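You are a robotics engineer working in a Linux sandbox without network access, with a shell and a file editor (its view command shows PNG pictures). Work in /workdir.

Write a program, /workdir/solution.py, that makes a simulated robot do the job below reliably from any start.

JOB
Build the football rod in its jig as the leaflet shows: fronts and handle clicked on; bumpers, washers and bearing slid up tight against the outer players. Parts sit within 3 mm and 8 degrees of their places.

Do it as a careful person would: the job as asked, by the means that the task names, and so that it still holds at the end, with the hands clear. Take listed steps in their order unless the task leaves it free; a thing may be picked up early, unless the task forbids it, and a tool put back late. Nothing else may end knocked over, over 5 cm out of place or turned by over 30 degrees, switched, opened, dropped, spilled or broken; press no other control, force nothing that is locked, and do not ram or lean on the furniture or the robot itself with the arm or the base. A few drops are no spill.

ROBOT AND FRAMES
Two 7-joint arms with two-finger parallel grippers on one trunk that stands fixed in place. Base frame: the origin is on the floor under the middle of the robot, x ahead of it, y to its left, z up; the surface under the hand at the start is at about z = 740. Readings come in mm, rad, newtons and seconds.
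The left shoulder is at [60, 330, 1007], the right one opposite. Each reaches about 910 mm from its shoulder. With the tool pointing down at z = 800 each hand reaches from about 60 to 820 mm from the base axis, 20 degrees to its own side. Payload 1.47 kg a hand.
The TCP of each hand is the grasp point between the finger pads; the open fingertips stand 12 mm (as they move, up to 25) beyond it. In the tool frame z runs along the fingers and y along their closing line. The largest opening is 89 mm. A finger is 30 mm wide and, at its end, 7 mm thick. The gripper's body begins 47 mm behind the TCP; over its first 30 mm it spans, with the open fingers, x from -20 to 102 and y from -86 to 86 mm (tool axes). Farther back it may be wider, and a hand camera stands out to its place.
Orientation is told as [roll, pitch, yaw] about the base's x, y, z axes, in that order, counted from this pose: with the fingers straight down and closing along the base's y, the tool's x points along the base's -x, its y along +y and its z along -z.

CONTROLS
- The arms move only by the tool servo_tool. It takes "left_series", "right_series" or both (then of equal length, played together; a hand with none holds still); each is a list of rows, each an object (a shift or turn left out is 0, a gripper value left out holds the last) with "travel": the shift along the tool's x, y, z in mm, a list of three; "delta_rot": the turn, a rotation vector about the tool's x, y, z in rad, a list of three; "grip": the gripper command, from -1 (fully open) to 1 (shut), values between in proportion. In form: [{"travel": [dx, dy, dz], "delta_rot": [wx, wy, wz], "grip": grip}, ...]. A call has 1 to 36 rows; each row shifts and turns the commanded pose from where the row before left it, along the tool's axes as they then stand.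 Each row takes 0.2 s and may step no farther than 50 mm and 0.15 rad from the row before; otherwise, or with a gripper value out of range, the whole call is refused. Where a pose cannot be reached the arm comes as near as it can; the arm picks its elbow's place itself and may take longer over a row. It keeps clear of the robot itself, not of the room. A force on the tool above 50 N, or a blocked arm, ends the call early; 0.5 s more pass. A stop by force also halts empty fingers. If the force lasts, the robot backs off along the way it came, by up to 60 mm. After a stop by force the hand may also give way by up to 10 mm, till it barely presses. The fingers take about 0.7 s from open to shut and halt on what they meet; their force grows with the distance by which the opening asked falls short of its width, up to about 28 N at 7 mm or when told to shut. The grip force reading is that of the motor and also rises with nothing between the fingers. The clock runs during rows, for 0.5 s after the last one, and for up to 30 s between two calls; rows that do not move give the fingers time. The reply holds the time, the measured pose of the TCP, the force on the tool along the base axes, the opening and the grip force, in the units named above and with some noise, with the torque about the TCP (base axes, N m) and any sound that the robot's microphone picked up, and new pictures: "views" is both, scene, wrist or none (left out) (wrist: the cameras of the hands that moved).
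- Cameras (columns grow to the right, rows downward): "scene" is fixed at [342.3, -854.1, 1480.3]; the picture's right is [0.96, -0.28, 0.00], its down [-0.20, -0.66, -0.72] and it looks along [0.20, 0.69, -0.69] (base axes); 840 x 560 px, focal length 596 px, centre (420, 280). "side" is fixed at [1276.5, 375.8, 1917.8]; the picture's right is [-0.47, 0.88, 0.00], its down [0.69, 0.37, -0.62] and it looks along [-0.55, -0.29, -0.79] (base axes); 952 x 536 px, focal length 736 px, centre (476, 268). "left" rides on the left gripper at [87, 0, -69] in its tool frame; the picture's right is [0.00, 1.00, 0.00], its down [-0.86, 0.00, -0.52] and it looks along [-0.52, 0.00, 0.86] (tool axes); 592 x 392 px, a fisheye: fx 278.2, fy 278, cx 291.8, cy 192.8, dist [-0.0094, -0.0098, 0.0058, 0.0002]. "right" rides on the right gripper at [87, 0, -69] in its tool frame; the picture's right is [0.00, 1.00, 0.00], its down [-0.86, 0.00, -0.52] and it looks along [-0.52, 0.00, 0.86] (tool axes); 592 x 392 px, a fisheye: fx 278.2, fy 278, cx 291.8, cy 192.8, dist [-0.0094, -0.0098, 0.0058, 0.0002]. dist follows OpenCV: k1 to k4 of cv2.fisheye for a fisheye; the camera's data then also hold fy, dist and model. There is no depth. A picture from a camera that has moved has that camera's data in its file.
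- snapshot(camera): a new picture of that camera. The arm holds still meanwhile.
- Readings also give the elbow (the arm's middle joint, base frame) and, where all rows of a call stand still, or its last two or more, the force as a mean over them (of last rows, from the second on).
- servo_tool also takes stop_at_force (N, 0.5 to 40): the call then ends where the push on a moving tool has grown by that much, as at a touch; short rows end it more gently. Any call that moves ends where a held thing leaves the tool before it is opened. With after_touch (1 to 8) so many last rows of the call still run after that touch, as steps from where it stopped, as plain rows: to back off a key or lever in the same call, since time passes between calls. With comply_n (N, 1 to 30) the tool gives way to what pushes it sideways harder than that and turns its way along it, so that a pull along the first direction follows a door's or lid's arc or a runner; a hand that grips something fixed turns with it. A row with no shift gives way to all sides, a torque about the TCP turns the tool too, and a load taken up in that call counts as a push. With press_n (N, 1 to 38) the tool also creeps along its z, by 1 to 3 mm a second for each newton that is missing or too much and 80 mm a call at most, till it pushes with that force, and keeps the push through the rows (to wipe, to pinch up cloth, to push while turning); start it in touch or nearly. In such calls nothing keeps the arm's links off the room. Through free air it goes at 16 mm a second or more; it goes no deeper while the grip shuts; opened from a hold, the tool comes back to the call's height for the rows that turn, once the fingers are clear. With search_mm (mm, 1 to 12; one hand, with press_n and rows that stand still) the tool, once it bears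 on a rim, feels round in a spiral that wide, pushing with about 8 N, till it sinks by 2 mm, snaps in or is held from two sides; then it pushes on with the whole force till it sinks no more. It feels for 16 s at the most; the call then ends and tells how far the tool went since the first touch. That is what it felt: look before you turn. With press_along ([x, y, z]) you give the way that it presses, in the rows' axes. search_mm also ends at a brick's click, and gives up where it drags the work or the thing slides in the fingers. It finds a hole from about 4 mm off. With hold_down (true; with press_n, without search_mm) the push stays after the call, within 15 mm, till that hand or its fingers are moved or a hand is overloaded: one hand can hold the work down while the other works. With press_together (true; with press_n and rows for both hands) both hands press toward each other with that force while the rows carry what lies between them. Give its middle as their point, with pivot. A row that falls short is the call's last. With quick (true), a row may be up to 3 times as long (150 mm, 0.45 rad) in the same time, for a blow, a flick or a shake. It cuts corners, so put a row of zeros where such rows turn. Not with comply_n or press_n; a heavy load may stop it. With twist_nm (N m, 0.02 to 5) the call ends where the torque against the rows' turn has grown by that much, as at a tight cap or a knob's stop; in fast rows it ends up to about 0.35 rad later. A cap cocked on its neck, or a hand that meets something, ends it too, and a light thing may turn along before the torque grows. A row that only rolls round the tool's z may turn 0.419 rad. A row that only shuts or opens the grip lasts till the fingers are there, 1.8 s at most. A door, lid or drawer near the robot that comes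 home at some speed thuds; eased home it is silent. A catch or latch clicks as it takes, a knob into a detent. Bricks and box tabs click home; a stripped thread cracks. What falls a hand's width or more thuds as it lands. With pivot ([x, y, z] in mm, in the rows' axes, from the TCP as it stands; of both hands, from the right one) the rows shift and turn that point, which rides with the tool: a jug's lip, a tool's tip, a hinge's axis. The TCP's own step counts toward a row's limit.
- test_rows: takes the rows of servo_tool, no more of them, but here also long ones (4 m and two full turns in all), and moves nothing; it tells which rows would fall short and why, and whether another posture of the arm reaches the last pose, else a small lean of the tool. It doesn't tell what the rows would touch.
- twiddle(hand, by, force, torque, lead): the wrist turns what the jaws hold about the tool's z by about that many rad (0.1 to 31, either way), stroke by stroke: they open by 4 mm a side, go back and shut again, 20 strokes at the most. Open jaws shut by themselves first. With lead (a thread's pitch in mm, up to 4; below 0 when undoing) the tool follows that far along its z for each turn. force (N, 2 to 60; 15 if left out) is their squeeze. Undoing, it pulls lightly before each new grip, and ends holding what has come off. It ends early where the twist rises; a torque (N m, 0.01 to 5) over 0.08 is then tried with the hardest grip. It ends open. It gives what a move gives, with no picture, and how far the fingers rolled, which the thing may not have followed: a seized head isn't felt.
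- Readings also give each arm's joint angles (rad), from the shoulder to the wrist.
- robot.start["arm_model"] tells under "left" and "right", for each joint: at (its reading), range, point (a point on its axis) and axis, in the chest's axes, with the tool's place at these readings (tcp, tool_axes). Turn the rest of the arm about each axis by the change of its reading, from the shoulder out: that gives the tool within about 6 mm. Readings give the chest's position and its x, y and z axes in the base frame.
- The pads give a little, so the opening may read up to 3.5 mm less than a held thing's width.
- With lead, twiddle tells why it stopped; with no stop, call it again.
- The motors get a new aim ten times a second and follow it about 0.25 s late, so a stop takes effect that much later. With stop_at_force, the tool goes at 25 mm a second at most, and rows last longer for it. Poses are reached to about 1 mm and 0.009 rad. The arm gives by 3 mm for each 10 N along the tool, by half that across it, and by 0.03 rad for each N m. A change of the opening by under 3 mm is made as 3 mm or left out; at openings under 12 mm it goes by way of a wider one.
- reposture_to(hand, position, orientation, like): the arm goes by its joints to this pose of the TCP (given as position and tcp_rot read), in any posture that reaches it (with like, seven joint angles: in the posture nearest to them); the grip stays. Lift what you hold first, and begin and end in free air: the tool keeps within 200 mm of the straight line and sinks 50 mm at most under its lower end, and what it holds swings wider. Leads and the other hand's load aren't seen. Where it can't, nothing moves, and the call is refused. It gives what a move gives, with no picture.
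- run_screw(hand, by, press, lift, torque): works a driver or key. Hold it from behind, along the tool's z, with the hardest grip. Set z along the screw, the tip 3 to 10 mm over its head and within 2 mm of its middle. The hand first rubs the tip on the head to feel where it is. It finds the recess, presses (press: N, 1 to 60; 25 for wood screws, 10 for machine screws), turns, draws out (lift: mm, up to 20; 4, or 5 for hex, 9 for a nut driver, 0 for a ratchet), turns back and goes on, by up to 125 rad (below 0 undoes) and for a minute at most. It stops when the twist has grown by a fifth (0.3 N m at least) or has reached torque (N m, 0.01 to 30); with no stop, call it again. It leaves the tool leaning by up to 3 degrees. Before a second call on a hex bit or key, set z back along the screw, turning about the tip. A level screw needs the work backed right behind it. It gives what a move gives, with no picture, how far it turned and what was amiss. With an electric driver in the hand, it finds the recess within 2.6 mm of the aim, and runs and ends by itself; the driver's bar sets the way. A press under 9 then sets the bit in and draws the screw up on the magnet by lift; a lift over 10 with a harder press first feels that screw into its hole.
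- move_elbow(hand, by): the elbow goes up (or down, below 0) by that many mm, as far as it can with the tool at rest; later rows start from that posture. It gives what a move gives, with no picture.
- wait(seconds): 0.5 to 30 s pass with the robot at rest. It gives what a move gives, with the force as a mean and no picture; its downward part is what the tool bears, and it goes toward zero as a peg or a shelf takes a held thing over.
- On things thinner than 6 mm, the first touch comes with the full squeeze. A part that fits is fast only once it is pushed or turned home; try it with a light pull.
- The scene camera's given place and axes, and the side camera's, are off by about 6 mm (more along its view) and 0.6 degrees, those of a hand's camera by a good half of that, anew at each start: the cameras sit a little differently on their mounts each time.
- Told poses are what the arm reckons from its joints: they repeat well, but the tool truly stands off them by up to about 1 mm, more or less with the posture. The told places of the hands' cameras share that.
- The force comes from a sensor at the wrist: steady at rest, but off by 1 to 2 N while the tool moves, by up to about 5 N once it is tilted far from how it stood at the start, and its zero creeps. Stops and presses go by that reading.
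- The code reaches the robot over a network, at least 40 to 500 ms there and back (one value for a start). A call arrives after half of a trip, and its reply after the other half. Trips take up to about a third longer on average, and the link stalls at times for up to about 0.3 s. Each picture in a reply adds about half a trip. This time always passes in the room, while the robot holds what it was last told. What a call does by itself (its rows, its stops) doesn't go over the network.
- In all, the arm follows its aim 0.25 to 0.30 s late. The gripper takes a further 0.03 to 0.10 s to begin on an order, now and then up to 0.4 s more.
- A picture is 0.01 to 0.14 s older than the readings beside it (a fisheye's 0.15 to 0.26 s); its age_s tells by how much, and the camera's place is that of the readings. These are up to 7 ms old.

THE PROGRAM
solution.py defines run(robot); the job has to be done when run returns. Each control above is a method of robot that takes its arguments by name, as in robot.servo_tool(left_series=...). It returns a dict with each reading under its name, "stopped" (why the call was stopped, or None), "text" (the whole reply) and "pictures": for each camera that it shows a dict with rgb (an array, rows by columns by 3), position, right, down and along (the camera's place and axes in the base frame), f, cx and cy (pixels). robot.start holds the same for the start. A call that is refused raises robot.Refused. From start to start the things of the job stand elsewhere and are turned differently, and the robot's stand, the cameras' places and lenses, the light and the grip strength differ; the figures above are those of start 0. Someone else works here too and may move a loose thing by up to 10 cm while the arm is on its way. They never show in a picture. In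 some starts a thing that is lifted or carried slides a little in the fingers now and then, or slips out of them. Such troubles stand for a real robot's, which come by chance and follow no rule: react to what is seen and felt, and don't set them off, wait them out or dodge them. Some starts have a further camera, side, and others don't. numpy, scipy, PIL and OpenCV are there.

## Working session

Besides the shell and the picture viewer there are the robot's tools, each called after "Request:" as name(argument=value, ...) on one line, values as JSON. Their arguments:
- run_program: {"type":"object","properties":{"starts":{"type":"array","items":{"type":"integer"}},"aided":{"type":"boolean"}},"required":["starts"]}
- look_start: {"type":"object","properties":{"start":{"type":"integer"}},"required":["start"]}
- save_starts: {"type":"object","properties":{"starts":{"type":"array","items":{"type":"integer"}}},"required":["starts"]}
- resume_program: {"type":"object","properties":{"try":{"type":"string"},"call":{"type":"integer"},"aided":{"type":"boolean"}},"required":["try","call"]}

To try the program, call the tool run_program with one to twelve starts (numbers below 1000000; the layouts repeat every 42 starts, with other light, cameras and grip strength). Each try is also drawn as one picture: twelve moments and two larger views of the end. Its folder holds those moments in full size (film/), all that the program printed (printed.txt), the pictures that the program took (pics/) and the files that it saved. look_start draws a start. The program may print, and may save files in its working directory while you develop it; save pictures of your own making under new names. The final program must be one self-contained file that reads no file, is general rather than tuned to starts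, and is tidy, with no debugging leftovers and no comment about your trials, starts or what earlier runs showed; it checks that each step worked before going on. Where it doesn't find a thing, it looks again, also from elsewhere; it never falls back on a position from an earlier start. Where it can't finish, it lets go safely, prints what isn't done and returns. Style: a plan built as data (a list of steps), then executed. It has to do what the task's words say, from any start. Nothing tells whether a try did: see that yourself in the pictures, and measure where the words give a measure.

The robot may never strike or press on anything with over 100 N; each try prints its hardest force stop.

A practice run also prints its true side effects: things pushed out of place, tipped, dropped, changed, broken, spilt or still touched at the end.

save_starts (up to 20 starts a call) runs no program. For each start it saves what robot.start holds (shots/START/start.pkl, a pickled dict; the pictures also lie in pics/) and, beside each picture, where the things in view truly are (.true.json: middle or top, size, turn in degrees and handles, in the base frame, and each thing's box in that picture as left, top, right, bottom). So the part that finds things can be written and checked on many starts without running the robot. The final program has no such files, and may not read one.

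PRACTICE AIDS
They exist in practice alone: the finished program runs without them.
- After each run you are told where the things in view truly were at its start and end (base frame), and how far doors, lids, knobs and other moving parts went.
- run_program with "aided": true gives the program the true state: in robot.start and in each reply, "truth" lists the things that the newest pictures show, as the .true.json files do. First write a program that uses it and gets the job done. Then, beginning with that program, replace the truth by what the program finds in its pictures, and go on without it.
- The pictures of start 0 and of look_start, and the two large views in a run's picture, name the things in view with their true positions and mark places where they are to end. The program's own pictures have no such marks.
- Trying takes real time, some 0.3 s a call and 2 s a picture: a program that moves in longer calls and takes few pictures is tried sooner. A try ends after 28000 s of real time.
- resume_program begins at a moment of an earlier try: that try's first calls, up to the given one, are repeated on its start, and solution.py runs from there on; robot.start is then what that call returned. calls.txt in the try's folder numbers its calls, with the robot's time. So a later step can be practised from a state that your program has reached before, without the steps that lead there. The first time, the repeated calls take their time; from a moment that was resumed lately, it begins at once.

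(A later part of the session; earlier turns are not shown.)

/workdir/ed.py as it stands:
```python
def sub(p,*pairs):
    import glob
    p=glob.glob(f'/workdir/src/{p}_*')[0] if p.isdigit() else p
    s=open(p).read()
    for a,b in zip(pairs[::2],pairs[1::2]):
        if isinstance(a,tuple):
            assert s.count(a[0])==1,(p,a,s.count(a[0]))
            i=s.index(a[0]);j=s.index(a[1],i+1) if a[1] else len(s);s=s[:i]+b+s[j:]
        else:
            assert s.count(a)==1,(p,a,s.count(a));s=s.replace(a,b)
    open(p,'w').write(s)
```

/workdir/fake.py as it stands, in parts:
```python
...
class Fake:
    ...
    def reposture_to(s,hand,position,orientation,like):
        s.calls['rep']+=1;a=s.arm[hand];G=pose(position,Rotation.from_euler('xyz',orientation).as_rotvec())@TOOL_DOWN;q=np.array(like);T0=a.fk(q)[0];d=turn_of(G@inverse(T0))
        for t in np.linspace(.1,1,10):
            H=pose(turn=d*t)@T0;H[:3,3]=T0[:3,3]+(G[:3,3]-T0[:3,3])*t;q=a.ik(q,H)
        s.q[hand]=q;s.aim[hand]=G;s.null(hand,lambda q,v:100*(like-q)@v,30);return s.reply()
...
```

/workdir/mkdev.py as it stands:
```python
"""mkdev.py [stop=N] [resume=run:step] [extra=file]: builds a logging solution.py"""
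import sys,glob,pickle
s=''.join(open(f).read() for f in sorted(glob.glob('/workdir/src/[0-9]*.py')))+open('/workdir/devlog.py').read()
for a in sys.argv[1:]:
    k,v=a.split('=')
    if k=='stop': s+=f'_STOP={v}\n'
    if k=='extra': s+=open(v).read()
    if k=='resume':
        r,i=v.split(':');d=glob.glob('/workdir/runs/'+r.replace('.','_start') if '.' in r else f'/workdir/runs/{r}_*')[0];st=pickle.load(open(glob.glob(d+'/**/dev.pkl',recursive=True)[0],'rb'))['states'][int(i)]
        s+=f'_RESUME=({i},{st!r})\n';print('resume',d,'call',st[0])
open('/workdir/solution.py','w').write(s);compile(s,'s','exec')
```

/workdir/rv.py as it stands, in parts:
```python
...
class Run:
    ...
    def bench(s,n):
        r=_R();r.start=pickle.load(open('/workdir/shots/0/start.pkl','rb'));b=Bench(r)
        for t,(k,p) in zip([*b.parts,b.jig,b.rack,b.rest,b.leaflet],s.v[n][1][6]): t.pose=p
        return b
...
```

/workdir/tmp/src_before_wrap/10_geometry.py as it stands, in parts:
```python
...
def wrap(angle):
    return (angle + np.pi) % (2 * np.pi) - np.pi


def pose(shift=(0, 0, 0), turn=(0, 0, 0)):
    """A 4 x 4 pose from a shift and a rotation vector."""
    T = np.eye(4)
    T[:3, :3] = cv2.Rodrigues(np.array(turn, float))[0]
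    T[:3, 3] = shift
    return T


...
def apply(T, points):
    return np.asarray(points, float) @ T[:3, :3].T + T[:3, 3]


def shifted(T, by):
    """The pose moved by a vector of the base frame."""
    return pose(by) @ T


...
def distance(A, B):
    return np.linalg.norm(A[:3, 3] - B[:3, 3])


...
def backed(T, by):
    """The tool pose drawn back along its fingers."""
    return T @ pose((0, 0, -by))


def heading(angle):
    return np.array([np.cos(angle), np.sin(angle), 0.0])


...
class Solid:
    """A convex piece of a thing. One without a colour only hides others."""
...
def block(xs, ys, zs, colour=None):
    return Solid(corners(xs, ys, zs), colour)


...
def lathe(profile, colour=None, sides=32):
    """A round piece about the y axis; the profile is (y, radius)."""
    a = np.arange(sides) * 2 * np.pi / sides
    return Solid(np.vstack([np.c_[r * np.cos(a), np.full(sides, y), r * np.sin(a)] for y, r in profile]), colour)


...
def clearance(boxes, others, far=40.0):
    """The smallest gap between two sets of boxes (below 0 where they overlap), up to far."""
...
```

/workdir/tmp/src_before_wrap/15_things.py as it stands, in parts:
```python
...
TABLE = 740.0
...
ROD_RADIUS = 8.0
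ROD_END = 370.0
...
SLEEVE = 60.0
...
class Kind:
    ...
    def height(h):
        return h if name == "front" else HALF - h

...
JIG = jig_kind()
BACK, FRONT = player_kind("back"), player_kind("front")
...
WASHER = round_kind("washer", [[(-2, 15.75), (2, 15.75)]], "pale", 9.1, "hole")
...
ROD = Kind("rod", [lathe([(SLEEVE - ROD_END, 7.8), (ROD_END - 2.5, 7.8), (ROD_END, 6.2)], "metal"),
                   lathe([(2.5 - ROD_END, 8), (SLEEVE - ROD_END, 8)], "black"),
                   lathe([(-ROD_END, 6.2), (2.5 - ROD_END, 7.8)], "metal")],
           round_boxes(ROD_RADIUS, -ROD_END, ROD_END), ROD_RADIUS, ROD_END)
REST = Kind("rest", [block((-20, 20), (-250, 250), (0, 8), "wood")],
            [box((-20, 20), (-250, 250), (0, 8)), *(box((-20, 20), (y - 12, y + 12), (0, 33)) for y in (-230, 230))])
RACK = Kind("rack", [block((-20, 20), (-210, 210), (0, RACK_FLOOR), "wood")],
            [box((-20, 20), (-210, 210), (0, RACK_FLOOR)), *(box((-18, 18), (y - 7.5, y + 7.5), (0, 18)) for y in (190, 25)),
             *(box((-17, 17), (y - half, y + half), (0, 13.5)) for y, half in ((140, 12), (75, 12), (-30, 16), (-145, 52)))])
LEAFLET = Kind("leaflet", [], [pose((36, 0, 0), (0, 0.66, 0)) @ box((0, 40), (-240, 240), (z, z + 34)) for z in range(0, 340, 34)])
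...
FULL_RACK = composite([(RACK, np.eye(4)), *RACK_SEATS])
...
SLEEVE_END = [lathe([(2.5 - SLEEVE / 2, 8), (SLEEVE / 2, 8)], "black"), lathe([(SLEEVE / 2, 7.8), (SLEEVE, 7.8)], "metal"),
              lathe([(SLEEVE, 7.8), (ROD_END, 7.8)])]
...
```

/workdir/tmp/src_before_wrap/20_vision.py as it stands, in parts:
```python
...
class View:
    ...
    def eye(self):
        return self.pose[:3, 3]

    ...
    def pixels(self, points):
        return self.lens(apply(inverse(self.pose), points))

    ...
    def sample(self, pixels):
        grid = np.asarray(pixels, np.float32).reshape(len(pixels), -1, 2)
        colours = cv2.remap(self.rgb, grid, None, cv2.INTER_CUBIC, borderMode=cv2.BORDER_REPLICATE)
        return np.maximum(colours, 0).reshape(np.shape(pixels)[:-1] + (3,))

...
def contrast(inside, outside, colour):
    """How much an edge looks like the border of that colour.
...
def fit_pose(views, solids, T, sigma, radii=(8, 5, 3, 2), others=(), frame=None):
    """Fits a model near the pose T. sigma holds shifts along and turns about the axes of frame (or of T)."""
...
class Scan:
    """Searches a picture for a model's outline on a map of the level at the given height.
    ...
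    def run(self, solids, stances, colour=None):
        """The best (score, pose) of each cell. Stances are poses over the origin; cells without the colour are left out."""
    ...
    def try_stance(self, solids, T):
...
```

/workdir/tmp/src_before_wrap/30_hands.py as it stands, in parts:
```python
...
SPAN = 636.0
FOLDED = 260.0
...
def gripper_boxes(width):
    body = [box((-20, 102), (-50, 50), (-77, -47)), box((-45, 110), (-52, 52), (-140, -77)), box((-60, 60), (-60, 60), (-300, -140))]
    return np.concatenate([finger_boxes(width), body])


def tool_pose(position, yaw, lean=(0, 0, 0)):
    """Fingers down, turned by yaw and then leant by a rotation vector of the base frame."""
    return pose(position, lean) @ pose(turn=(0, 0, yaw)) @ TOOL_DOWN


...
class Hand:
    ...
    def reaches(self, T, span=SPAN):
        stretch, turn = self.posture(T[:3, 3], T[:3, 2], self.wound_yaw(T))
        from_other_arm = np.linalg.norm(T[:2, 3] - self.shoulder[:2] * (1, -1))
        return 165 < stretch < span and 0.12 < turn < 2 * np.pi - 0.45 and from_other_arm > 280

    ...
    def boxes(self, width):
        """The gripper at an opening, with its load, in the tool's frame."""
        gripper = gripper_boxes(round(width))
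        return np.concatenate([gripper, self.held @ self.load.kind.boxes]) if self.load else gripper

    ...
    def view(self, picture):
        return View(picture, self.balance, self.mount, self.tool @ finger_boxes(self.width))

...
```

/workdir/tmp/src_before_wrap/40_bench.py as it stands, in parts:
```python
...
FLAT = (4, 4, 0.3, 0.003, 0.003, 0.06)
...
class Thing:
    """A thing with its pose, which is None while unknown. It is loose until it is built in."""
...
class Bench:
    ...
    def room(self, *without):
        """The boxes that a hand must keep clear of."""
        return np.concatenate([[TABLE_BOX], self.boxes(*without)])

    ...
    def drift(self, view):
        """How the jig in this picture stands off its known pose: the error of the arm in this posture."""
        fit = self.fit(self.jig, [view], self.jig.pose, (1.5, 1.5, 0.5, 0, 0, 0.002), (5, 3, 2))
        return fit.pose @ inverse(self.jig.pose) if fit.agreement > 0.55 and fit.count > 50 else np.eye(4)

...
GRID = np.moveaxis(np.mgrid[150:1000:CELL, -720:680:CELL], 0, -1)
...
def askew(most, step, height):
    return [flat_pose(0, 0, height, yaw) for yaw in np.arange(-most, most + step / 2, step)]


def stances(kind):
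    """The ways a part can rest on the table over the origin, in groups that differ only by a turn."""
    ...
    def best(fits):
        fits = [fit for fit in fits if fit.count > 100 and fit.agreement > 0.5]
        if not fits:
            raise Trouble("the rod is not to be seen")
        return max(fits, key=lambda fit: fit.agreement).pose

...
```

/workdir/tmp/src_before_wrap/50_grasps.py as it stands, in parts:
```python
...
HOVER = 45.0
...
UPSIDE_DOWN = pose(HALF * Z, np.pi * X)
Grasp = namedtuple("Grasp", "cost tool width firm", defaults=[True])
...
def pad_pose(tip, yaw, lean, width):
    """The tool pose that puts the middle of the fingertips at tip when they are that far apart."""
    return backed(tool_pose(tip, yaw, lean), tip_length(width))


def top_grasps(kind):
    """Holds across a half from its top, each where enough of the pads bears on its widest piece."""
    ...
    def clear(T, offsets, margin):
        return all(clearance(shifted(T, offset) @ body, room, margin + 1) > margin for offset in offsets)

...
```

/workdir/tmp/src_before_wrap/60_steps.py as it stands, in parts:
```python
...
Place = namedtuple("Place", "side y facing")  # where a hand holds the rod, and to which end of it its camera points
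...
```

```bash
cd /workdir && cat > tmp/fixw.py <<'E'
import sys;sys.path.insert(0,'/workdir')
from ed import sub
sub('10','''    cuts = [radius * (1 - np.array([np.cos(a) * np.cos(b), np.sin(a) * np.cos(b), np.sin(b)])) for a in angles for b in angles]
''','''    cuts = [radius * (1 - np.array([np.cos(a) * np.cos(b), np.sin(a) * np.cos(b), np.sin(b)]))
            for a in angles for b in angles]
''')
sub('15',('    solids.append(Solid(np.array([(47.9','    solids.append(block((32.8'),
'''    head = [(47.9 + 12 * np.cos(a) * np.cos(b), 11.8 * np.sin(a) * np.cos(b), height(1.2 + 12.8 * np.sin(b)))
            for a in np.arange(32) * np.pi / 16 for b in np.linspace(0, np.pi / 2, 7)]
    solids.append(Solid(np.array(head), "tan"))
''',
('SLEEVE_END = ','GLEAM'),'''SLEEVE_END = [lathe([(2.5 - SLEEVE / 2, 8), (SLEEVE / 2, 8)], "black"),
              lathe([(SLEEVE / 2, 7.8), (SLEEVE, 7.8)], "metal"), lathe([(SLEEVE, 7.8), (ROD_END, 7.8)])]
''')
sub('20','''    neutral = rgb[(rgb.min(1) > 15) & (rgb.max(1) < 245) & (rgb[:, 0] < 1.6 * rgb[:, 2]) & (rgb[:, 0] > 0.8 * rgb[:, 2])]
''','''    red, _, blue = rgb.T
    neutral = rgb[(rgb.min(1) > 15) & (rgb.max(1) < 245) & (red < 1.6 * blue) & (red > 0.8 * blue)]
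''',
'''    Glossy and pale things, and holes in them, may be lighter or darker than what is round them, and so may rubber in the shade."""''',
'''    Glossy and pale things, and holes in them, may be lighter or darker than what is round them,
    and so may rubber in the shade."""''',
'''        drop[colours == colour] = np.clip(contrast(rgb[colours == colour, :-6], rgb[colours == colour, 6:], colour), 0, 1)
''','''        these = colours == colour
        drop[these] = np.clip(contrast(rgb[these, :-6], rgb[these, 6:], colour), 0, 1)
''',
'''            self.maps[colour, way] = cv2.GaussianBlur(cv2.dilate(strength, np.ones((2, 2))), (0, 0), 0.8).astype(np.float16)
''','''            spread = cv2.GaussianBlur(cv2.dilate(strength, np.ones((2, 2))), (0, 0), 0.8)
            self.maps[colour, way] = spread.astype(np.float16)
''',
'''        """The best (score, pose) of each cell. Stances are poses over the origin; cells without the colour are left out."""''',
'''        """The best (score, pose) of each cell that shows the colour. Stances are poses over the origin."""''',
'''                found.append(max((self.try_stance(solids, shifted(T, place)) for T in stances), key=lambda result: result[0]))
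''','''                results = [self.try_stance(solids, shifted(T, place)) for T in stances]
                found.append(max(results, key=lambda result: result[0]))
''',
'''    skin = view.sample(view.pixels(apply(rod, np.dstack([ROD_RADIUS * np.sin(roll), y + shift, ROD_RADIUS * np.cos(roll)]))))
''','''    surface = np.dstack([ROD_RADIUS * np.sin(roll), y + shift, ROD_RADIUS * np.cos(roll)])
    skin = view.sample(view.pixels(apply(rod, surface)))
''')
sub('30','''"""How far the upper arm is rolled from the posture with the elbow up. Rows let it drift toward the joints' ends."""''',
'''"""How far the upper arm is rolled from the posture with the elbow up. Rows let it drift."""''',
'''"""How far the wrist is from the shoulder (the arm spans 648 mm) and the last joint from its stop (0 to 2 pi)."""''',
'''"""How far the wrist is from the shoulder (up to 648 mm) and the last joint from its stop (0 to 2 pi)."""''',
('''            self.rig.reading.update(robot.reposture_to(''','''            self.aim, self.yaw = self.tool, self.wound'''),
'''            self.rig.reading.update(robot.reposture_to(
                hand=self.name, position=goal[:3, 3].tolist(), orientation=[0, 0, float(wrap(yaw))],
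                like=[float(angle) for angle in like]))
''',
('''        poses = [tool_pose(start[:3, 3] + (goal''','''        return poses, yaw + turn'''),
'''        shift, tilt = goal[:3, 3] - start[:3, 3], end_lean - lean
        poses = [tool_pose(start[:3, 3] + shift * s, yaw + turn * s, lean + tilt * s)
                 for s in np.arange(1, count + 1) / count]
''')
sub('40','''self.rod = (Thing(kind) for kind in (JIG, RACK, REST, LEAFLET, ROD))''','''self.rod = map(Thing, (JIG, RACK, REST, LEAFLET, ROD))''',
('''        fit = max((self.fit(thing, [view], thing.pose, FLAT''','''        if fit.agreement > 0.45:
            thing.pose = fit.pose
        return'''),
'''        fits = [self.fit(thing, [view], thing.pose, FLAT, radii, pose(thing.pose[:3, 3]))
                for radii in ((14, 8, 5, 3, 2), (4, 3, 2, 2))]
        fit = max(fits, key=lambda fit: fit.agreement)
''',
('''        return any(other is not thing and other.pose is not None and other.kind''','''

# ---------------------------------------------------------------- moving'''),
'''        return any(distance(other.pose, T) < 12 for other in self.parts
                   if other is not thing and other.pose is not None and other.kind is thing.kind)
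''',
'''    costs = 1 + (cv2.blur(heights, (7, 7)) - heights.min()) / 6 + 3 * ((GRID[..., 0] < 290) | (np.abs(GRID[..., 1]) > 540))
''','''    near_edge = (GRID[..., 0] < 290) | (np.abs(GRID[..., 1]) > 540)
    costs = 1 + (cv2.blur(heights, (7, 7)) - heights.min()) / 6 + 3 * near_edge
''',
'''        costs += 30 * (np.maximum(stretch - SPAN - 4, 0) + (np.abs(turn - 3) > 3)) + 0.08 * np.maximum(FOLDED - stretch, 0)
''','''        out_of_reach = np.maximum(stretch - SPAN - 4, 0) + (np.abs(turn - 3) > 3)
        costs += 30 * out_of_reach + 0.08 * np.maximum(FOLDED - stretch, 0)
''',
'''"""The way for a loaded hand: low over the table, round things rather than over them, turning where there is room."""''',
'''"""The way for a loaded hand: low, round things rather than over them, turning where there is room."""''',
'''        racks = Scan(view, apply(jig, (125, -45, 0)), (70, 140), TABLE + 24, 215).run(FULL_RACK, askew(0.21, 0.015, TABLE))
''','''        racks = Scan(view, apply(jig, (125, -45, 0)), (70, 140), TABLE + 24, 215).run(
            FULL_RACK, askew(0.21, 0.015, TABLE))
''',
'''"""Finds the rod wherever it lies between the leaflet and the front of the jig: its black end, then the gleam of the other."""''',
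'''"""Finds the rod anywhere from the leaflet to the front of the jig: its black end, then the gleam of the other."""''',
('''    sleeve = best(fit_pose(views, SLEEVE_END''','''    near, (x, y, _) ='''),
'''    scans = (Scan(view, middle, (190, 105), height, SLEEVE) for view, height in product(views, heights))
    sleeve = best(fit_pose(views, SLEEVE_END, T, (5, 4, 10, 0.06, 0, 0.04), (14, 8, 5, 3, 2), others)
                  for scan in scans for _, T in scan.run(SLEEVE_END, askew(0.2, 0.05, scan.height))[:2])
''',
'''    found = Scan(view, sleeve[:3, 3], (30, 140), sleeve[2, 3], SLEEVE).run(SLEEVE_END, [shifted(sleeve, sleeve[:3, 3] * (-1, -1, 0))])
    for _, T in found[:4]:
''','''    scan = Scan(view, sleeve[:3, 3], (30, 140), sleeve[2, 3], SLEEVE)
    for _, T in scan.run(SLEEVE_END, [shifted(sleeve, sleeve[:3, 3] * (-1, -1, 0))])[:4]:
''',
'''        scan = Scan(view, guess[:3, 3], (35, 35), TABLE + rise + 12, 60, () if rise else bench.boxes(thing, among=bench.parts))
''','''        masks = () if rise else bench.boxes(thing, among=bench.parts)
        scan = Scan(view, guess[:3, 3], (35, 35), TABLE + rise + 12, 60, masks)
''',
'''"""Looks closely from two sides at what may be the thing, which may have shifted a stand as it fell. True if it is."""''',
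'''"""Looks closely from two sides at what may be the thing; it may have shifted a stand as it fell. True if it is."""''',
'''            for group in stances(thing.kind) for score, T in scan.run(thing.kind.solids, group, colour)[:6] if score > 0.3]
''','''            for group in stances(thing.kind)
            for score, T in scan.run(thing.kind.solids, group, colour)[:6] if score > 0.3]
''',
'''    for place, yaws in [(near, (np.pi, 0.8, -0.8)), *((place, (0, np.pi / 2, -np.pi / 2, np.pi)) for place in (near, *places))]:
''','''    sweep = [(place, (0, np.pi / 2, -np.pi / 2, np.pi)) for place in (near, *places)]
    for place, yaws in [(near, (np.pi, 0.8, -0.8)), *sweep]:
''')
sub('50','''                    cost = 0.02 * abs(touch[:, 0].mean() - 2) + 15 / len(touch) + 2 * abs(lean) + 0.4 * (yaw == 0) + 0.2 * (high - 2)
''','''                    cost = 0.02 * abs(touch[:, 0].mean() - 2) + 15 / len(touch)
                    cost += 2 * abs(lean) + 0.4 * (yaw == 0) + 0.2 * (high - 2)
''',
'''    return [*top_grasps(kind), *(grasp._replace(tool=UPSIDE_DOWN @ grasp.tool) for grasp in top_grasps(FRONT if kind is BACK else BACK))]
''','''    other = FRONT if kind is BACK else BACK
    return [*top_grasps(kind), *(grasp._replace(tool=UPSIDE_DOWN @ grasp.tool) for grasp in top_grasps(other))]
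''',
('''        grasps += [Grasp(1 + 0.03''','''    return grasps
'''),'''        for aside, deep in product((0, -8, 8), (2, -5)):
            tool = pad_pose((aside, 0, -deep), 0, (0, 0, 0), length)
            grasps.append(Grasp(1 + 0.03 * abs(aside) - 0.04 * deep, tool, length, firm=False))
''',
('''    return max((min(shut, *(clearance(backed''','''

def plan_grasp'''),'''
    def gap(opening):
        return min(shut, *(clearance(backed(T, by) @ gripper_boxes(round(opening)), room, 6) for by in (0, 20, HOVER)))

    return max((gap(opening), opening) for opening in (width + 6, width + 14))
''',
'''        end = shifted(start, length * heading(angle))
        if hand.reaches(end) and clear(end, upward, 8) and clear(start, np.outer(range(10, length, 10), heading(angle)), 1):
''','''        end, way = shifted(start, length * heading(angle)), np.outer(range(10, length, 10), heading(angle))
        if hand.reaches(end) and clear(end, upward, 8) and clear(start, way, 1):
''',
'''"""Carries the load, low over the things, till it is at the goal pose. Where it catches, it has slid in the fingers."""''',
'''"""Carries the load low over the things to the goal pose. Where it catches, it has slid in the fingers."""''',
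'''        if stopped in (None, "out of reach") and distance(hand.tool, path[-1]) < 8 and np.linalg.norm(hand.force - free) < 8:
''','''        arrived = distance(hand.tool, path[-1]) < 8 and np.linalg.norm(hand.force - free) < 8
        if arrived and stopped in (None, "out of reach"):
''',
'''        return [np.eye(4)] if thing.pose[2, 2] > 0 else [pose(turn=slope * Y) for slope in (-1.05, -1.2, 1.05)] + [UPSIDE_DOWN]
''','''        on_end = [pose(turn=slope * Y) for slope in (-1.05, -1.2, 1.05)]
        return [np.eye(4)] if thing.pose[2, 2] > 0 else [*on_end, UPSIDE_DOWN]
''')
sub('60','''"""Lays a half on the goal from that far above it; it is to go down to within seated. Returns the hand and the half."""''',
'''"""Lays a half on the goal from that far above; it is to go down to within seated. Returns the hand and the half."""''',
'''"""Looks at the rod, expected at T, before a hand: the view, the middle of its hole and its roll (nan if none shows)."""''',
'''"""Looks at the rod, expected at T, before a hand: the view, the middle of its hole and its roll (nan if none)."""''',
'''"""Looks from above at a fitting on the rod and returns how far it is from its place. It may sit cocked on the tip."""''',
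'''"""Looks down at a fitting on the rod and returns how far it is from its place. It may sit cocked on the tip."""''',
'''NEAR_ENDS = [Place(side, side * out, -side) for out in (330, 310, 290, 350, 270, *range(190, 60, -20)) for side in (1, -1)]
''','''NEAR_ENDS = [Place(side, side * out, -side)
             for out in (330, 310, 290, 350, 270, *range(190, 60, -20)) for side in (1, -1)]
''',
'''        for starts, play, least in ((near, 1, 0.6), (anywhere, 1, 0.6), (cocked, 5, 0.72), (near, 1, 0.6 if kind is WASHER else 0.48)):
            fit = bench.fit(thing, [view], starts, (1, 2, 0.5 * play, 0.02 * play, 0, 0.02 * play), (8, 6, 3, 2)[play == 1:])
''','''        faint = 0.6 if kind is WASHER else 0.48
        for starts, play, least in ((near, 1, 0.6), (anywhere, 1, 0.6), (cocked, 5, 0.72), (near, 1, faint)):
            sigma = (1, 2, 0.5 * play, 0.02 * play, 0, 0.02 * play)
            fit = bench.fit(thing, [view], starts, sigma, (8, 6, 3, 2)[play == 1:])
''')
E
python tmp/fixw.py && python wrap.py w | tail -70; awk 'length>120 {print FILENAME": "FNR": "length}' src/*.py; python mkdev.py; diff <(cat tmp/src_before_wrap/*.py) <(cat src/*.py) | grep -c '^>'
```

```text
c/15_things.py 100
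            [box((-20, 20), (-210, 210), (0, RACK_FLOOR)),
             *(box((-18, 18), (y - 7.5, y + 7.5), (0, 18)) for y in (190, 25)),
c/15_things.py 101
             *(box((-17, 17), (y - half, y + half), (0, 13.5))
               for y, half in ((140, 12), (75, 12), (-30, 16), (-145, 52)))])
c/15_things.py 102
LEAFLET = Kind("leaflet", [],
               [pose((36, 0, 0), (0, 0.66, 0)) @ box((0, 40), (-240, 240), (z, z + 34)) for z in range(0, 340, 34)])
c/20_vision.py 207
    return max((fit_pose(views, solids, T, *arguments) for T in np.reshape(starts, (-1, 4, 4))),
               key=lambda fit: fit.agreement)
c/20_vision.py 234
            outside, inside = (cv2.warpAffine(self.rgb, np.c_[np.eye(2), s], self.rgb.shape[1::-1])
                               for s in (-step, step))
rc/30_hands.py 25
             ((-16, 16), (half - 2, half + 24), (tip - 60, tip - 45)),
             ((-18, 18), (0, half + 45), (tip - 105, tip - 60))]
rc/30_hands.py 31
    body = [box((-20, 102), (-50, 50), (-77, -47)), box((-45, 110), (-52, 52), (-140, -77)),
            box((-60, 60), (-60, 60), (-300, -140))]
rc/30_hands.py 228
            trims = {hand: [shifted(hand.aim, 0.6 * off)] for hand, off in offs.items()
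                     if np.linalg.norm(off) > tolerance}
rc/40_bench.py 123
    graph = sum(csr_matrix((length * (costs[a] + costs[b]).ravel() / 2, (a.ravel(), b.ravel())), (costs.size,) * 2)
                for a, b, length in links)
rc/40_bench.py 133
    first, swing, last = (carrying_map(hand, tops, turning[part], yaws[part])
                          for part in (np.s_[:1], np.s_[:], np.s_[-1:]))
rc/40_bench.py 299
    return [look_at(bench, point, 230, side * np.array(yaws), hands=[bench.hand(side)])
            for yaws in ((0, 0.6), (np.pi, 2.5))]
rc/40_bench.py 319
    starts = [rod_through(near + length * unit((x + aside, y, height) - near), near, 0)
              for aside, height in product(range(-32, 33, 8), heights)]
rc/40_bench.py 370
        starts += [T for group in stances(kind)
                   for _, T in scan.run(kind.solids, [shifted(T, rise * Z) for T in group])]
rc/40_bench.py 374
    fits = [fit for fit in fits if fit.count > 40 and -15 < clearance(fit.pose @ kind.boxes, room, 7) < 7
            and not bench.taken(thing, fit.pose)]
rc/40_bench.py 391
        views = [look_at(bench, guess[:3, 3], 170, yaws)
                 for yaws in ((np.pi, 0, 0.8, -0.8), (np.pi / 2, -np.pi / 2, 2.4, -2.4))]
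rc/40_bench.py 393
            fit = bench.fit(stand, views, [stand.pose @ pose(x * X) for x in (-12, -6, 0, 6, 12)],
                            (5, 1, 0, 0, 0, 0.02), (5, 3, 2))
rc/40_bench.py 407
    return [fit.pose for fit in sorted(fits, key=lambda fit: -fit.all_round)
            if fit.all_round > 0.4 and fit.pose[0, 3] > TABLE_EDGE]
c/50_grasps.py 19
    flanks = [(34.0, corners(np.r_[-7:6, 22:31], [0], np.arange(3, 12.0))),
              (26.0, corners(range(-27, -10), [0], range(4, 11))),
c/50_grasps.py 113
            cost += 0.8 * sum(other is hand and distance(T, pick) < 8 and angle_between(T, pick) < 0.15
                              for other, T in bench.tried)
c/50_grasps.py 122
    places = [(x - back, y / 2 + aside, TABLE)
              for aside, back in product((0, 60, -60, 130, -130, 220, -220), (180, 240))]
c/50_grasps.py 270
        known = [thing for thing in known
                 if clearance(thing.pose @ thing.kind.boxes, goal @ thing.kind.boxes) < 5] or known
rc/60_steps.py 420
    free = next((d - 5 for d in np.arange(14, length, 2)
                 if clearance(shifted(push.line, d * push.way) @ opened, room, 1) < 0
MANUAL
125
```

Request:
run_program(starts=[84,85,86,90,92,93,96,102,99,87,94,101])

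```text
start 84: the program ran to its end; ended at 994 s after 561 calls; force stops 1, the hardest at 50 N; side effects: none; picture: runs/032_start84/film.png
truly, at the start (base frame, mm): player back middle [746.0, -385.0, 747.0], turned 106.0 degrees; player back middle [517.0, -341.0, 747.0], turned -123.0 degrees; player back middle [548.0, -515.0, 747.0], turned 50.0 degrees; football rod middle [740.0, -69.0, 772.0], turned -179.0 degrees; rod washer middle [640.0, 98.0, 764.0], turned -180.0 degrees; rod bumper middle [640.0, 48.0, 763.0], turned -180.0 degrees; rod bumper middle [640.0, -17.0, 763.0], turned -180.0 degrees; rod washer middle [640.0, -67.0, 764.0], turned -180.0 degrees; rod bearing middle [640.0, -122.0, 767.0], turned -180.0 degrees; player front middle [501.0, 346.0, 747.0], turned 167.0 degrees; player front middle [635.0, 266.0, 747.0], turned -30.0 degrees; player front middle [636.0, 369.0, 747.0], turned 80.0 degrees; rod handle middle [640.0, -237.0, 764.0], turned -180.0 degrees; fittings rack middle [639.0, -92.0, 749.0], turned -90.0 degrees
truly, at the end (base frame, mm): player back middle [532.0, -200.0, 789.0], turned -90.0 degrees; player back middle [532.0, -15.0, 789.0], turned -90.0 degrees; player back middle [532.0, 170.0, 789.0], turned -90.0 degrees; football rod middle [546.0, -125.0, 796.0], turned 180.0 degrees; rod washer middle [546.0, 214.0, 795.0], turned 0.0 degrees; rod bumper middle [546.0, 199.0, 795.0], turned 180.0 degrees; rod bumper middle [546.0, -230.0, 795.0], turned 177.0 degrees; rod washer middle [547.0, -244.0, 795.0], turned 178.0 degrees; rod bearing middle [546.0, -263.0, 795.0], turned 177.0 degrees; player front middle [532.0, -200.0, 803.0], turned -89.0 degrees; player front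 middle [532.0, -15.0, 803.0], turned -88.0 degrees; player front middle [532.0, 170.0, 803.0], turned -89.0 degrees; rod handle middle [547.0, -490.0, 795.0], turned 0.0 degrees
#50 the back is not where it was
#465 the handle slipped out of the fingers
#491 the handle slipped out of the fingers
#561 The football rod is built.

start 85: the program ran to its end; ended at 831 s after 473 calls; force stops 0; side effects: none; picture: runs/032_start85/film.png
truly, at the start (base frame, mm): player back middle [659.0, -424.0, 747.0], turned 19.0 degrees; player back middle [516.0, -483.0, 747.0], turned 46.0 degrees; player back middle [472.0, -366.0, 747.0], turned -111.0 degrees; football rod middle [739.0, -96.0, 772.0], turned 179.0 degrees; rod washer middle [645.0, 147.0, 764.0], turned -179.0 degrees; rod bumper middle [646.0, 97.0, 763.0], turned -179.0 degrees; rod bumper middle [647.0, 32.0, 763.0], turned -179.0 degrees; rod washer middle [648.0, -18.0, 764.0], turned -179.0 degrees; rod bearing middle [649.0, -73.0, 767.0], turned -179.0 degrees; player front middle [628.0, 291.0, 747.0], turned 156.0 degrees; player front middle [414.0, 258.0, 747.0], turned -20.0 degrees; player front middle [592.0, 469.0, 747.0], turned -20.0 degrees; rod handle middle [651.0, -188.0, 764.0], turned -179.0 degrees; fittings rack middle [648.0, -43.0, 749.0], turned -89.0 degrees
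truly, at the end (base frame, mm): player back middle [532.0, -200.0, 789.0], turned -90.0 degrees; player back middle [532.0, -15.0, 789.0], turned -90.0 degrees; player back middle [532.0, 170.0, 789.0], turned -90.0 degrees; football rod middle [546.0, -125.0, 796.0], turned 0.0 degrees; rod washer middle [546.0, 214.0, 795.0], turned -1.0 degrees; rod bumper middle [545.0, 199.0, 795.0], turned 0.0 degrees; rod bumper middle [547.0, -230.0, 795.0], turned 0.0 degrees; rod washer middle [547.0, -244.0, 795.0], turned -180.0 degrees; rod bearing middle [547.0, -263.0, 795.0], turned 180.0 degrees; player front middle [532.0, 170.0, 803.0], turned -90.0 degrees; player front middle [532.0, -200.0, 803.0], turned -90.0 degrees; player front middle [532.0, -15.0, 803.0], turned -89.0 degrees; rod handle middle [547.0, -490.0, 795.0], turned 178.0 degrees
#473 The football rod is built.

start 86: the program ran to its end; ended at 979 s after 507 calls; force stops 0; side effects: none; picture: runs/032_start86/film.png
truly, at the start (base frame, mm): player back middle [630.0, -250.0, 747.0], turned -142.0 degrees; player back middle [315.0, -155.0, 747.0], turned -111.0 degrees; player back middle [479.0, -384.0, 747.0], turned 122.0 degrees; football rod middle [730.0, 62.0, 772.0], turned -179.0 degrees; rod washer middle [657.0, 299.0, 764.0], turned 178.0 degrees; rod bumper middle [655.0, 249.0, 763.0], turned 178.0 degrees; rod bumper middle [653.0, 184.0, 763.0], turned 178.0 degrees; rod washer middle [651.0, 134.0, 764.0], turned 178.0 degrees; rod bearing middle [650.0, 79.0, 767.0], turned 178.0 degrees; player front middle [367.0, 239.0, 747.0], turned -75.0 degrees; player front middle [660.0, 475.0, 747.0], turned -2.0 degrees; player front middle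 [457.0, 451.0, 747.0], turned 122.0 degrees; rod handle middle [645.0, -36.0, 764.0], turned 178.0 degrees; fittings rack middle [649.0, 109.0, 749.0], turned -92.0 degrees
truly, at the end (base frame, mm): player back middle [532.0, -100.0, 789.0], turned -90.0 degrees; player back middle [532.0, 270.0, 789.0], turned -90.0 degrees; player back middle [532.0, 85.0, 789.0], turned -90.0 degrees; football rod middle [546.0, -26.0, 796.0], turned 0.0 degrees; rod washer middle [547.0, 314.0, 795.0], turned -7.0 degrees; rod bumper middle [546.0, 299.0, 795.0], turned 0.0 degrees; rod bumper middle [546.0, -131.0, 795.0], turned 180.0 degrees; rod washer middle [546.0, -145.0, 795.0], turned -180.0 degrees; rod bearing middle [546.0, -164.0, 796.0], turned 0.0 degrees; player front middle [532.0, -100.0, 803.0], turned -90.0 degrees; player front middle [532.0, 270.0, 803.0], turned -90.0 degrees; player front middle [532.0, 85.0, 803.0], turned -90.0 degrees; rod handle middle [546.0, -391.0, 795.0], turned 179.0 degrees
#507 The football rod is built.

start 90: the program ran to its end; ended at 945 s after 496 calls; force stops 0; side effects: none; picture: runs/032_start90/film.png
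truly, at the start (base frame, mm): player back middle [557.0, -214.0, 747.0], turned -78.0 degrees; player back middle [467.0, -299.0, 747.0], turned -99.0 degrees; player back middle [541.0, -422.0, 747.0], turned 98.0 degrees; football rod middle [788.0, 36.0, 772.0], turned 179.0 degrees; rod washer middle [681.0, 156.0, 764.0], turned -180.0 degrees; rod bumper middle [682.0, 106.0, 763.0], turned -179.0 degrees; rod bumper middle [682.0, 41.0, 763.0], turned -180.0 degrees; rod washer middle [683.0, -9.0, 764.0], turned -179.0 degrees; rod bearing middle [683.0, -64.0, 767.0], turned -179.0 degrees; player front middle [705.0, 262.0, 747.0], turned -12.0 degrees; player front middle [491.0, 411.0, 747.0], turned 105.0 degrees; player front middle [712.0, 438.0, 747.0], turned 14.0 degrees; rod handle middle [684.0, -179.0, 764.0], turned -179.0 degrees; fittings rack middle [682.0, -34.0, 749.0], turned -89.0 degrees
truly, at the end (base frame, mm): player back middle [582.0, -149.0, 789.0], turned -90.0 degrees; player back middle [582.0, 221.0, 789.0], turned -90.0 degrees; player back middle [582.0, 36.0, 789.0], turned -90.0 degrees; football rod middle [596.0, -74.0, 796.0], turned 179.0 degrees; rod washer middle [597.0, 268.0, 795.0], turned 180.0 degrees; rod bumper middle [596.0, 252.0, 795.0], turned 179.0 degrees; rod bumper middle [596.0, -179.0, 795.0], turned -1.0 degrees; rod washer middle [595.0, -194.0, 795.0], turned -156.0 degrees; rod bearing middle [595.0, -212.0, 796.0], turned -150.0 degrees; player front middle [582.0, -149.0, 803.0], turned -90.0 degrees; player front middle [582.0, 221.0, 803.0], turned -90.0 degrees; player front middle [582.0, 36.0, 803.0], turned -90.0 degrees; rod handle middle [595.0, -439.0, 795.0], turned 179.0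 degrees
#88 the fingers met something beside the back
#496 The football rod is built.

start 92: the program ran to its end; ended at 986 s after 483 calls; force stops 0; side effects: none; picture: runs/032_start92/film.png
truly, at the start (base frame, mm): player back middle [382.0, -229.0, 747.0], turned -171.0 degrees; player back middle [586.0, -288.0, 747.0], turned -99.0 degrees; player back middle [530.0, -425.0, 747.0], turned 29.0 degrees; football rod middle [739.0, 52.0, 772.0], turned 180.0 degrees; rod washer middle [640.0, 223.0, 764.0], turned -175.0 degrees; rod bumper middle [645.0, 173.0, 763.0], turned -175.0 degrees; rod bumper middle [651.0, 108.0, 763.0], turned -175.0 degrees; rod washer middle [655.0, 58.0, 764.0], turned -175.0 degrees; rod bearing middle [661.0, 4.0, 767.0], turned -175.0 degrees; player front middle [360.0, 203.0, 747.0], turned 141.0 degrees; player front middle [609.0, 391.0, 747.0], turned 31.0 degrees; player front middle [469.0, 520.0, 747.0], turned 28.0 degrees; rod handle middle [671.0, -111.0, 764.0], turned -175.0 degrees; fittings rack middle [656.0, 33.0, 749.0], turned -85.0 degrees
truly, at the end (base frame, mm): player back middle [532.0, 270.0, 789.0], turned -90.0 degrees; player back middle [532.0, -100.0, 789.0], turned -90.0 degrees; player back middle [532.0, 86.0, 789.0], turned -90.0 degrees; football rod middle [546.0, -24.0, 796.0], turned 180.0 degrees; rod washer middle [545.0, 316.0, 795.0], turned 179.0 degrees; rod bumper middle [545.0, 301.0, 795.0], turned 4.0 degrees; rod bumper middle [547.0, -129.0, 795.0], turned 180.0 degrees; rod washer middle [547.0, -144.0, 795.0], turned 176.0 degrees; rod bearing middle [547.0, -162.0, 796.0], turned 175.0 degrees; player front middle [532.0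, -100.0, 803.0], turned -89.0 degrees; player front middle [532.0, 270.0, 803.0], turned -90.0 degrees; player front middle [532.0, 86.0, 803.0], turned -90.0 degrees; rod handle middle [548.0, -389.0, 795.0], turned 180.0 degrees
#483 The football rod is built.

start 93: the program ran to its end; ended at 1179 s after 672 calls; force stops 0; side effects: none; picture: runs/032_start93/film.png
truly, at the start (base frame, mm): player back middle [602.0, -198.0, 747.0], turned -93.0 degrees; player back middle [682.0, -310.0, 747.0], turned -119.0 degrees; player back middle [470.0, -325.0, 747.0], turned 71.0 degrees; football rod middle [793.0, 14.0, 772.0], turned -180.0 degrees; rod washer middle [710.0, 218.0, 764.0], turned -177.0 degrees; rod bumper middle [713.0, 168.0, 763.0], turned -177.0 degrees; rod bumper middle [716.0, 103.0, 763.0], turned -177.0 degrees; rod washer middle [719.0, 53.0, 764.0], turned -177.0 degrees; rod bearing middle [723.0, -2.0, 767.0], turned -177.0 degrees; player front middle [442.0, 377.0, 747.0], turned 144.0 degrees; player front middle [688.0, 367.0, 747.0], turned -179.0 degrees; player front middle [427.0, 516.0, 747.0], turned 79.0 degrees; rod handle middle [729.0, -117.0, 764.0], turned -177.0 degrees
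truly, at the end (base frame, mm): player back middle [582.0, 270.0, 789.0], turned -90.0 degrees; player back middle [582.0, -100.0, 789.0], turned -90.0 degrees; player back middle [582.0, 85.0, 789.0], turned -90.0 degrees; football rod middle [596.0, -25.0, 796.0], turned 180.0 degrees; rod washer middle [596.0, 315.0, 795.0], turned 178.0 degrees; rod bumper middle [596.0, 299.0, 795.0], turned -180.0 degrees; rod bumper middle [596.0, -130.0, 795.0], turned -180.0 degrees; rod washer middle [596.0, -145.0, 795.0], turned 0.0 degrees; rod bearing middle [596.0, -163.0, 795.0], turned 180.0 degrees; player front middle [582.0, -100.0, 803.0], turned -90.0 degrees; player front middle [582.0, 270.0, 803.0], turned -89.0 degrees; player front middle [582.0, 85.0, 803.0], turned -90.0 degrees; rod handle middle [595.0, -390.0, 795.0], turned 179.0 degrees
#72 the back slipped out of the fingers
#85 the back slipped out of the fingers
#149 the front is not where it was
#162 the front slipped out of the fingers
#476 the washer does not go over the rod's end
#505 the washer is not where it was
#672 The football rod is built.

start 96: the program ran to its end; ended at 1280 s after 651 calls; force stops 0; side effects: none; picture: runs/032_start96/film.png
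truly, at the start (base frame, mm): player back middle [625.0, -381.0, 747.0], turned -58.0 degrees; player back middle [623.0, -216.0, 747.0], turned 101.0 degrees; player back middle [466.0, -107.0, 747.0], turned -110.0 degrees; football rod middle [778.0, 45.0, 772.0], turned -179.0 degrees; rod washer middle [682.0, 302.0, 764.0], turned -177.0 degrees; rod bumper middle [685.0, 252.0, 763.0], turned -177.0 degrees; rod bumper middle [688.0, 187.0, 763.0], turned -177.0 degrees; rod washer middle [690.0, 137.0, 764.0], turned -177.0 degrees; rod bearing middle [693.0, 82.0, 767.0], turned -177.0 degrees; player front middle [479.0, 436.0, 747.0], turned -171.0 degrees; player front middle [820.0, 518.0, 747.0], turned 172.0 degrees; player front middle [620.0, 560.0, 747.0], turned -124.0 degrees; rod handle middle [698.0, -33.0, 764.0], turned -177.0 degrees; fittings rack middle [690.0, 112.0, 749.0], turned -87.0 degrees
truly, at the end (base frame, mm): player back middle [582.0, 135.0, 789.0], turned -90.0 degrees; player back middle [582.0, -50.0, 789.0], turned -90.0 degrees; player back middle [582.0, 320.0, 789.0], turned -90.0 degrees; football rod middle [596.0, 25.0, 796.0], turned 180.0 degrees; rod washer middle [595.0, -95.0, 795.0], turned 176.0 degrees; rod bumper middle [596.0, 349.0, 795.0], turned 180.0 degrees; rod bumper middle [595.0, -80.0, 795.0], turned -180.0 degrees; rod washer middle [596.0, 364.0, 795.0], turned 179.0 degrees; rod bearing middle [595.0, -113.0, 795.0], turned 177.0 degrees; player front middle [582.0, -50.0, 803.0], turned -90.0 degrees; player front middle [582.0, 320.0, 803.0], turned -90.0 degrees; player front middle [582.0, 135.0, 803.0], turned -91.0 degrees; rod handle middle [595.0, -340.0, 795.0], turned 180.0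 degrees
truly, parts that move: air scrubber filter door turns from 0 (shut) to 110 (open) degrees: 0 at the start, 0 to 0 on the way, 0 at the end
#324 the bumper slipped out of the fingers
#348 the bumper could not be carried on (out of reach)
#373 the bumper is not where it was
#651 The football rod is built.

start 102: the program ran to its end; ended at 1273 s after 732 calls; force stops 0; side effects: none; picture: runs/032_start102/film.png
truly, at the start (base frame, mm): player back middle [467.0, -114.0, 747.0], turned 28.0 degrees; player back middle [611.0, -223.0, 747.0], turned -145.0 degrees; player back middle [618.0, -347.0, 747.0], turned 90.0 degrees; football rod middle [790.0, 54.0, 772.0], turned -179.0 degrees; rod washer middle [709.0, 210.0, 764.0], turned -178.0 degrees; rod bumper middle [711.0, 160.0, 763.0], turned -178.0 degrees; rod bumper middle [713.0, 95.0, 763.0], turned -178.0 degrees; rod washer middle [716.0, 45.0, 764.0], turned -178.0 degrees; rod bearing middle [718.0, -10.0, 767.0], turned -178.0 degrees; player front middle [493.0, 421.0, 747.0], turned -133.0 degrees; player front middle [760.0, 501.0, 747.0], turned 67.0 degrees; player front middle [361.0, 508.0, 747.0], turned 127.0 degrees; rod handle middle [723.0, -124.0, 764.0], turned -178.0 degrees
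truly, at the end (base frame, mm): player back middle [582.0, 85.0, 789.0], turned -90.0 degrees; player back middle [582.0, 270.0, 789.0], turned -90.0 degrees; player back middle [582.0, -100.0, 789.0], turned -90.0 degrees; football rod middle [596.0, -25.0, 796.0], turned 0.0 degrees; rod washer middle [596.0, 314.0, 795.0], turned 0.0 degrees; rod bumper middle [596.0, -130.0, 795.0], turned 180.0 degrees; rod bumper middle [596.0, 299.0, 795.0], turned 0.0 degrees; rod washer middle [596.0, -144.0, 795.0], turned 0.0 degrees; rod bearing middle [597.0, -163.0, 796.0], turned -2.0 degrees; player front middle [582.0, -100.0, 803.0], turned -90.0 degrees; player front middle [582.0, 270.0, 803.0], turned -90.0 degrees; player front middle [582.0, 85.0, 803.0], turned -90.0 degrees; rod handle middle [597.0, -390.0, 795.0], turned 4.0 degrees
#138 the front slipped out of the fingers
#181 the front is not where it was
#226 the front slipped out of the fingers
#267 the bumper slipped out of the fingers
#467 the washer does not go over the rod's end
#496 the washer is not where it was
#732 The football rod is built.

start 99: the program ran to its end; ended at 1105 s after 636 calls; force stops 0; side effects: none; picture: runs/032_start99/film.png
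truly, at the start (base frame, mm): player back middle [516.0, -200.0, 747.0], turned -99.0 degrees; player back middle [433.0, -342.0, 747.0], turned -14.0 degrees; player back middle [583.0, -360.0, 747.0], turned 104.0 degrees; football rod middle [787.0, 43.0, 772.0], turned 178.0 degrees; rod washer middle [712.0, 239.0, 764.0], turned 178.0 degrees; rod bumper middle [710.0, 190.0, 763.0], turned 178.0 degrees; rod bumper middle [708.0, 125.0, 763.0], turned 178.0 degrees; rod washer middle [706.0, 75.0, 764.0], turned 178.0 degrees; rod bearing middle [705.0, 20.0, 767.0], turned 178.0 degrees; player front middle [720.0, 546.0, 747.0], turned 47.0 degrees; player front middle [378.0, 360.0, 747.0], turned -53.0 degrees; player front middle [668.0, 385.0, 747.0], turned 25.0 degrees; rod handle middle [701.0, -95.0, 764.0], turned 178.0 degrees
truly, at the end (base frame, mm): player back middle [582.0, 270.0, 789.0], turned -90.0 degrees; player back middle [582.0, 85.0, 789.0], turned -90.0 degrees; player back middle [582.0, -100.0, 789.0], turned -90.0 degrees; football rod middle [596.0, -25.0, 796.0], turned 0.0 degrees; rod washer middle [596.0, 314.0, 795.0], turned 0.0 degrees; rod bumper middle [596.0, 299.0, 795.0], turned 0.0 degrees; rod bumper middle [596.0, -130.0, 795.0], turned 1.0 degrees; rod washer middle [596.0, -145.0, 795.0], turned 0.0 degrees; rod bearing middle [595.0, -163.0, 795.0], turned -4.0 degrees; player front middle [582.0, 270.0, 803.0], turned -90.0 degrees; player front middle [582.0, -100.0, 803.0], turned -89.0 degrees; player front middle [582.0, 85.0, 803.0], turned -89.0 degrees; rod handle middle [596.0, -390.0, 795.0], turned 0.0 degrees
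#210 the front slipped out of the fingers
#223 the front slipped out of the fingers
#321 the bumper slipped out of the fingers
#564 the handle slipped out of the fingers
#636 The football rod is built.

start 87: the program ran to its end; ended at 953 s after 522 calls; force stops 0; side effects: none; picture: runs/032_start87/film.png
truly, at the start (base frame, mm): player back middle [431.0, -164.0, 747.0], turned 20.0 degrees; player back middle [695.0, -304.0, 747.0], turned -70.0 degrees; player back middle [326.0, -215.0, 747.0], turned -15.0 degrees; football rod middle [732.0, 43.0, 772.0], turned 179.0 degrees; rod washer middle [638.0, 186.0, 764.0], turned -175.0 degrees; rod bumper middle [642.0, 136.0, 763.0], turned -175.0 degrees; rod bumper middle [648.0, 71.0, 763.0], turned -175.0 degrees; rod washer middle [653.0, 22.0, 764.0], turned -175.0 degrees; rod bearing middle [658.0, -33.0, 767.0], turned -175.0 degrees; player front middle [368.0, 282.0, 747.0], turned -31.0 degrees; player front middle [628.0, 572.0, 747.0], turned -129.0 degrees; player front middle [623.0, 410.0, 747.0], turned 22.0 degrees; rod handle middle [667.0, -148.0, 764.0], turned -175.0 degrees; fittings rack middle [654.0, -3.0, 749.0], turned -85.0 degrees; rod rest middle [732.0, 43.0, 756.0], turned -91.0 degrees
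truly, at the end (base frame, mm): player back middle [532.0, 86.0, 789.0], turned -90.0 degrees; player back middle [532.0, -99.0, 789.0], turned -90.0 degrees; player back middle [532.0, 271.0, 789.0], turned -90.0 degrees; football rod middle [546.0, -24.0, 796.0], turned 180.0 degrees; rod washer middle [545.0, 315.0, 795.0], turned 180.0 degrees; rod bumper middle [545.0, 300.0, 795.0], turned 179.0 degrees; rod bumper middle [547.0, -129.0, 795.0], turned 178.0 degrees; rod washer middle [547.0, -144.0, 795.0], turned 174.0 degrees; rod bearing middle [547.0, -162.0, 795.0], turned 175.0 degrees; player front middle [532.0, -99.0, 803.0], turned -90.0 degrees; player front middle [532.0, 271.0, 803.0], turned -90.0 degrees; player front middle [532.0, 86.0, 803.0], turned -90.0 degrees; rod handle middle [548.0, -389.0, 795.0], turned 180.0 degrees
#292 the fingers did not get astride the rod
#311 the fingers did not get astride the rod
#522 The football rod is built.

start 94: the program ran to its end; ended at 925 s after 506 calls; force stops 0; side effects: none; picture: runs/032_start94/film.png
truly, at the start (base frame, mm): player back middle [643.0, -372.0, 747.0], turned 150.0 degrees; player back middle [560.0, -366.0, 747.0], turned 2.0 degrees; player back middle [346.0, -409.0, 747.0], turned 70.0 degrees; football rod middle [728.0, -36.0, 772.0], turned 178.0 degrees; rod washer middle [644.0, 156.0, 764.0], turned -179.0 degrees; rod bumper middle [645.0, 106.0, 763.0], turned -179.0 degrees; rod bumper middle [646.0, 41.0, 763.0], turned -179.0 degrees; rod washer middle [647.0, -9.0, 764.0], turned -179.0 degrees; rod bearing middle [648.0, -64.0, 767.0], turned -179.0 degrees; player front middle [538.0, 257.0, 747.0], turned 91.0 degrees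; player front middle [561.0, 389.0, 747.0], turned -2.0 degrees; player front middle [434.0, 471.0, 747.0], turned -97.0 degrees; rod handle middle [650.0, -179.0, 764.0], turned -179.0 degrees; fittings rack middle [647.0, -34.0, 749.0], turned -89.0 degrees
truly, at the end (base frame, mm): player back middle [532.0, -15.0, 789.0], turned -90.0 degrees; player back middle [532.0, 170.0, 789.0], turned -90.0 degrees; player back middle [532.0, -200.0, 789.0], turned -90.0 degrees; football rod middle [546.0, -125.0, 796.0], turned 180.0 degrees; rod washer middle [546.0, 214.0, 795.0], turned -180.0 degrees; rod bumper middle [546.0, 199.0, 795.0], turned -178.0 degrees; rod bumper middle [546.0, -230.0, 795.0], turned 180.0 degrees; rod washer middle [546.0, -244.0, 795.0], turned 179.0 degrees; rod bearing middle [545.0, -263.0, 796.0], turned 179.0 degrees; player front middle [532.0, 170.0, 803.0], turned -89.0 degrees; player front middle [532.0, -15.0, 803.0], turned -90.0 degrees; player front middle [532.0, -200.0, 803.0], turned -90.0 degrees; rod handle middle [545.0, -490.0, 795.0], turned 180.0 degrees
#506 The football rod is built.

start 101: the program ran to its end; ended at 800 s after 419 calls; force stops 0; side effects: none; picture: runs/032_start101/film.png
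truly, at the start (base frame, mm): player back middle [403.0, -158.0, 747.0], turned 46.0 degrees; player back middle [485.0, -330.0, 747.0], turned -81.0 degrees; player back middle [559.0, -512.0, 747.0], turned -46.0 degrees; football rod middle [733.0, -65.0, 772.0], turned -179.0 degrees; rod washer middle [673.0, 65.0, 764.0], turned 179.0 degrees; rod bumper middle [672.0, 15.0, 763.0], turned 179.0 degrees; rod bumper middle [670.0, -50.0, 763.0], turned 179.0 degrees; rod washer middle [669.0, -100.0, 764.0], turned 179.0 degrees; rod bearing middle [668.0, -155.0, 767.0], turned 179.0 degrees; player front middle [370.0, 184.0, 747.0], turned 21.0 degrees; player front middle [564.0, 381.0, 747.0], turned 12.0 degrees; player front middle [639.0, 245.0, 747.0], turned 12.0 degrees; rod handle middle [665.0, -270.0, 764.0], turned 179.0 degrees; fittings rack middle [668.0, -125.0, 749.0], turned -91.0 degrees
truly, at the end (base frame, mm): player back middle [532.0, 171.0, 789.0], turned -90.0 degrees; player back middle [532.0, -14.0, 789.0], turned -90.0 degrees; player back middle [533.0, -199.0, 789.0], turned -90.0 degrees; football rod middle [546.0, -124.0, 796.0], turned 0.0 degrees; rod washer middle [546.0, 215.0, 795.0], turned 1.0 degrees; rod bumper middle [545.0, 200.0, 795.0], turned 0.0 degrees; rod bumper middle [547.0, -229.0, 795.0], turned 178.0 degrees; rod washer middle [547.0, -244.0, 795.0], turned 179.0 degrees; rod bearing middle [547.0, -262.0, 795.0], turned 180.0 degrees; player front middle [533.0, -199.0, 803.0], turned -90.0 degrees; player front middle [532.0, -14.0, 803.0], turned -90.0 degrees; player front middle [532.0, 171.0, 803.0], turned -90.0 degrees; rod handle middle [547.0, -489.0, 795.0], turned 179.0 degrees
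#419 The football rod is built.
```

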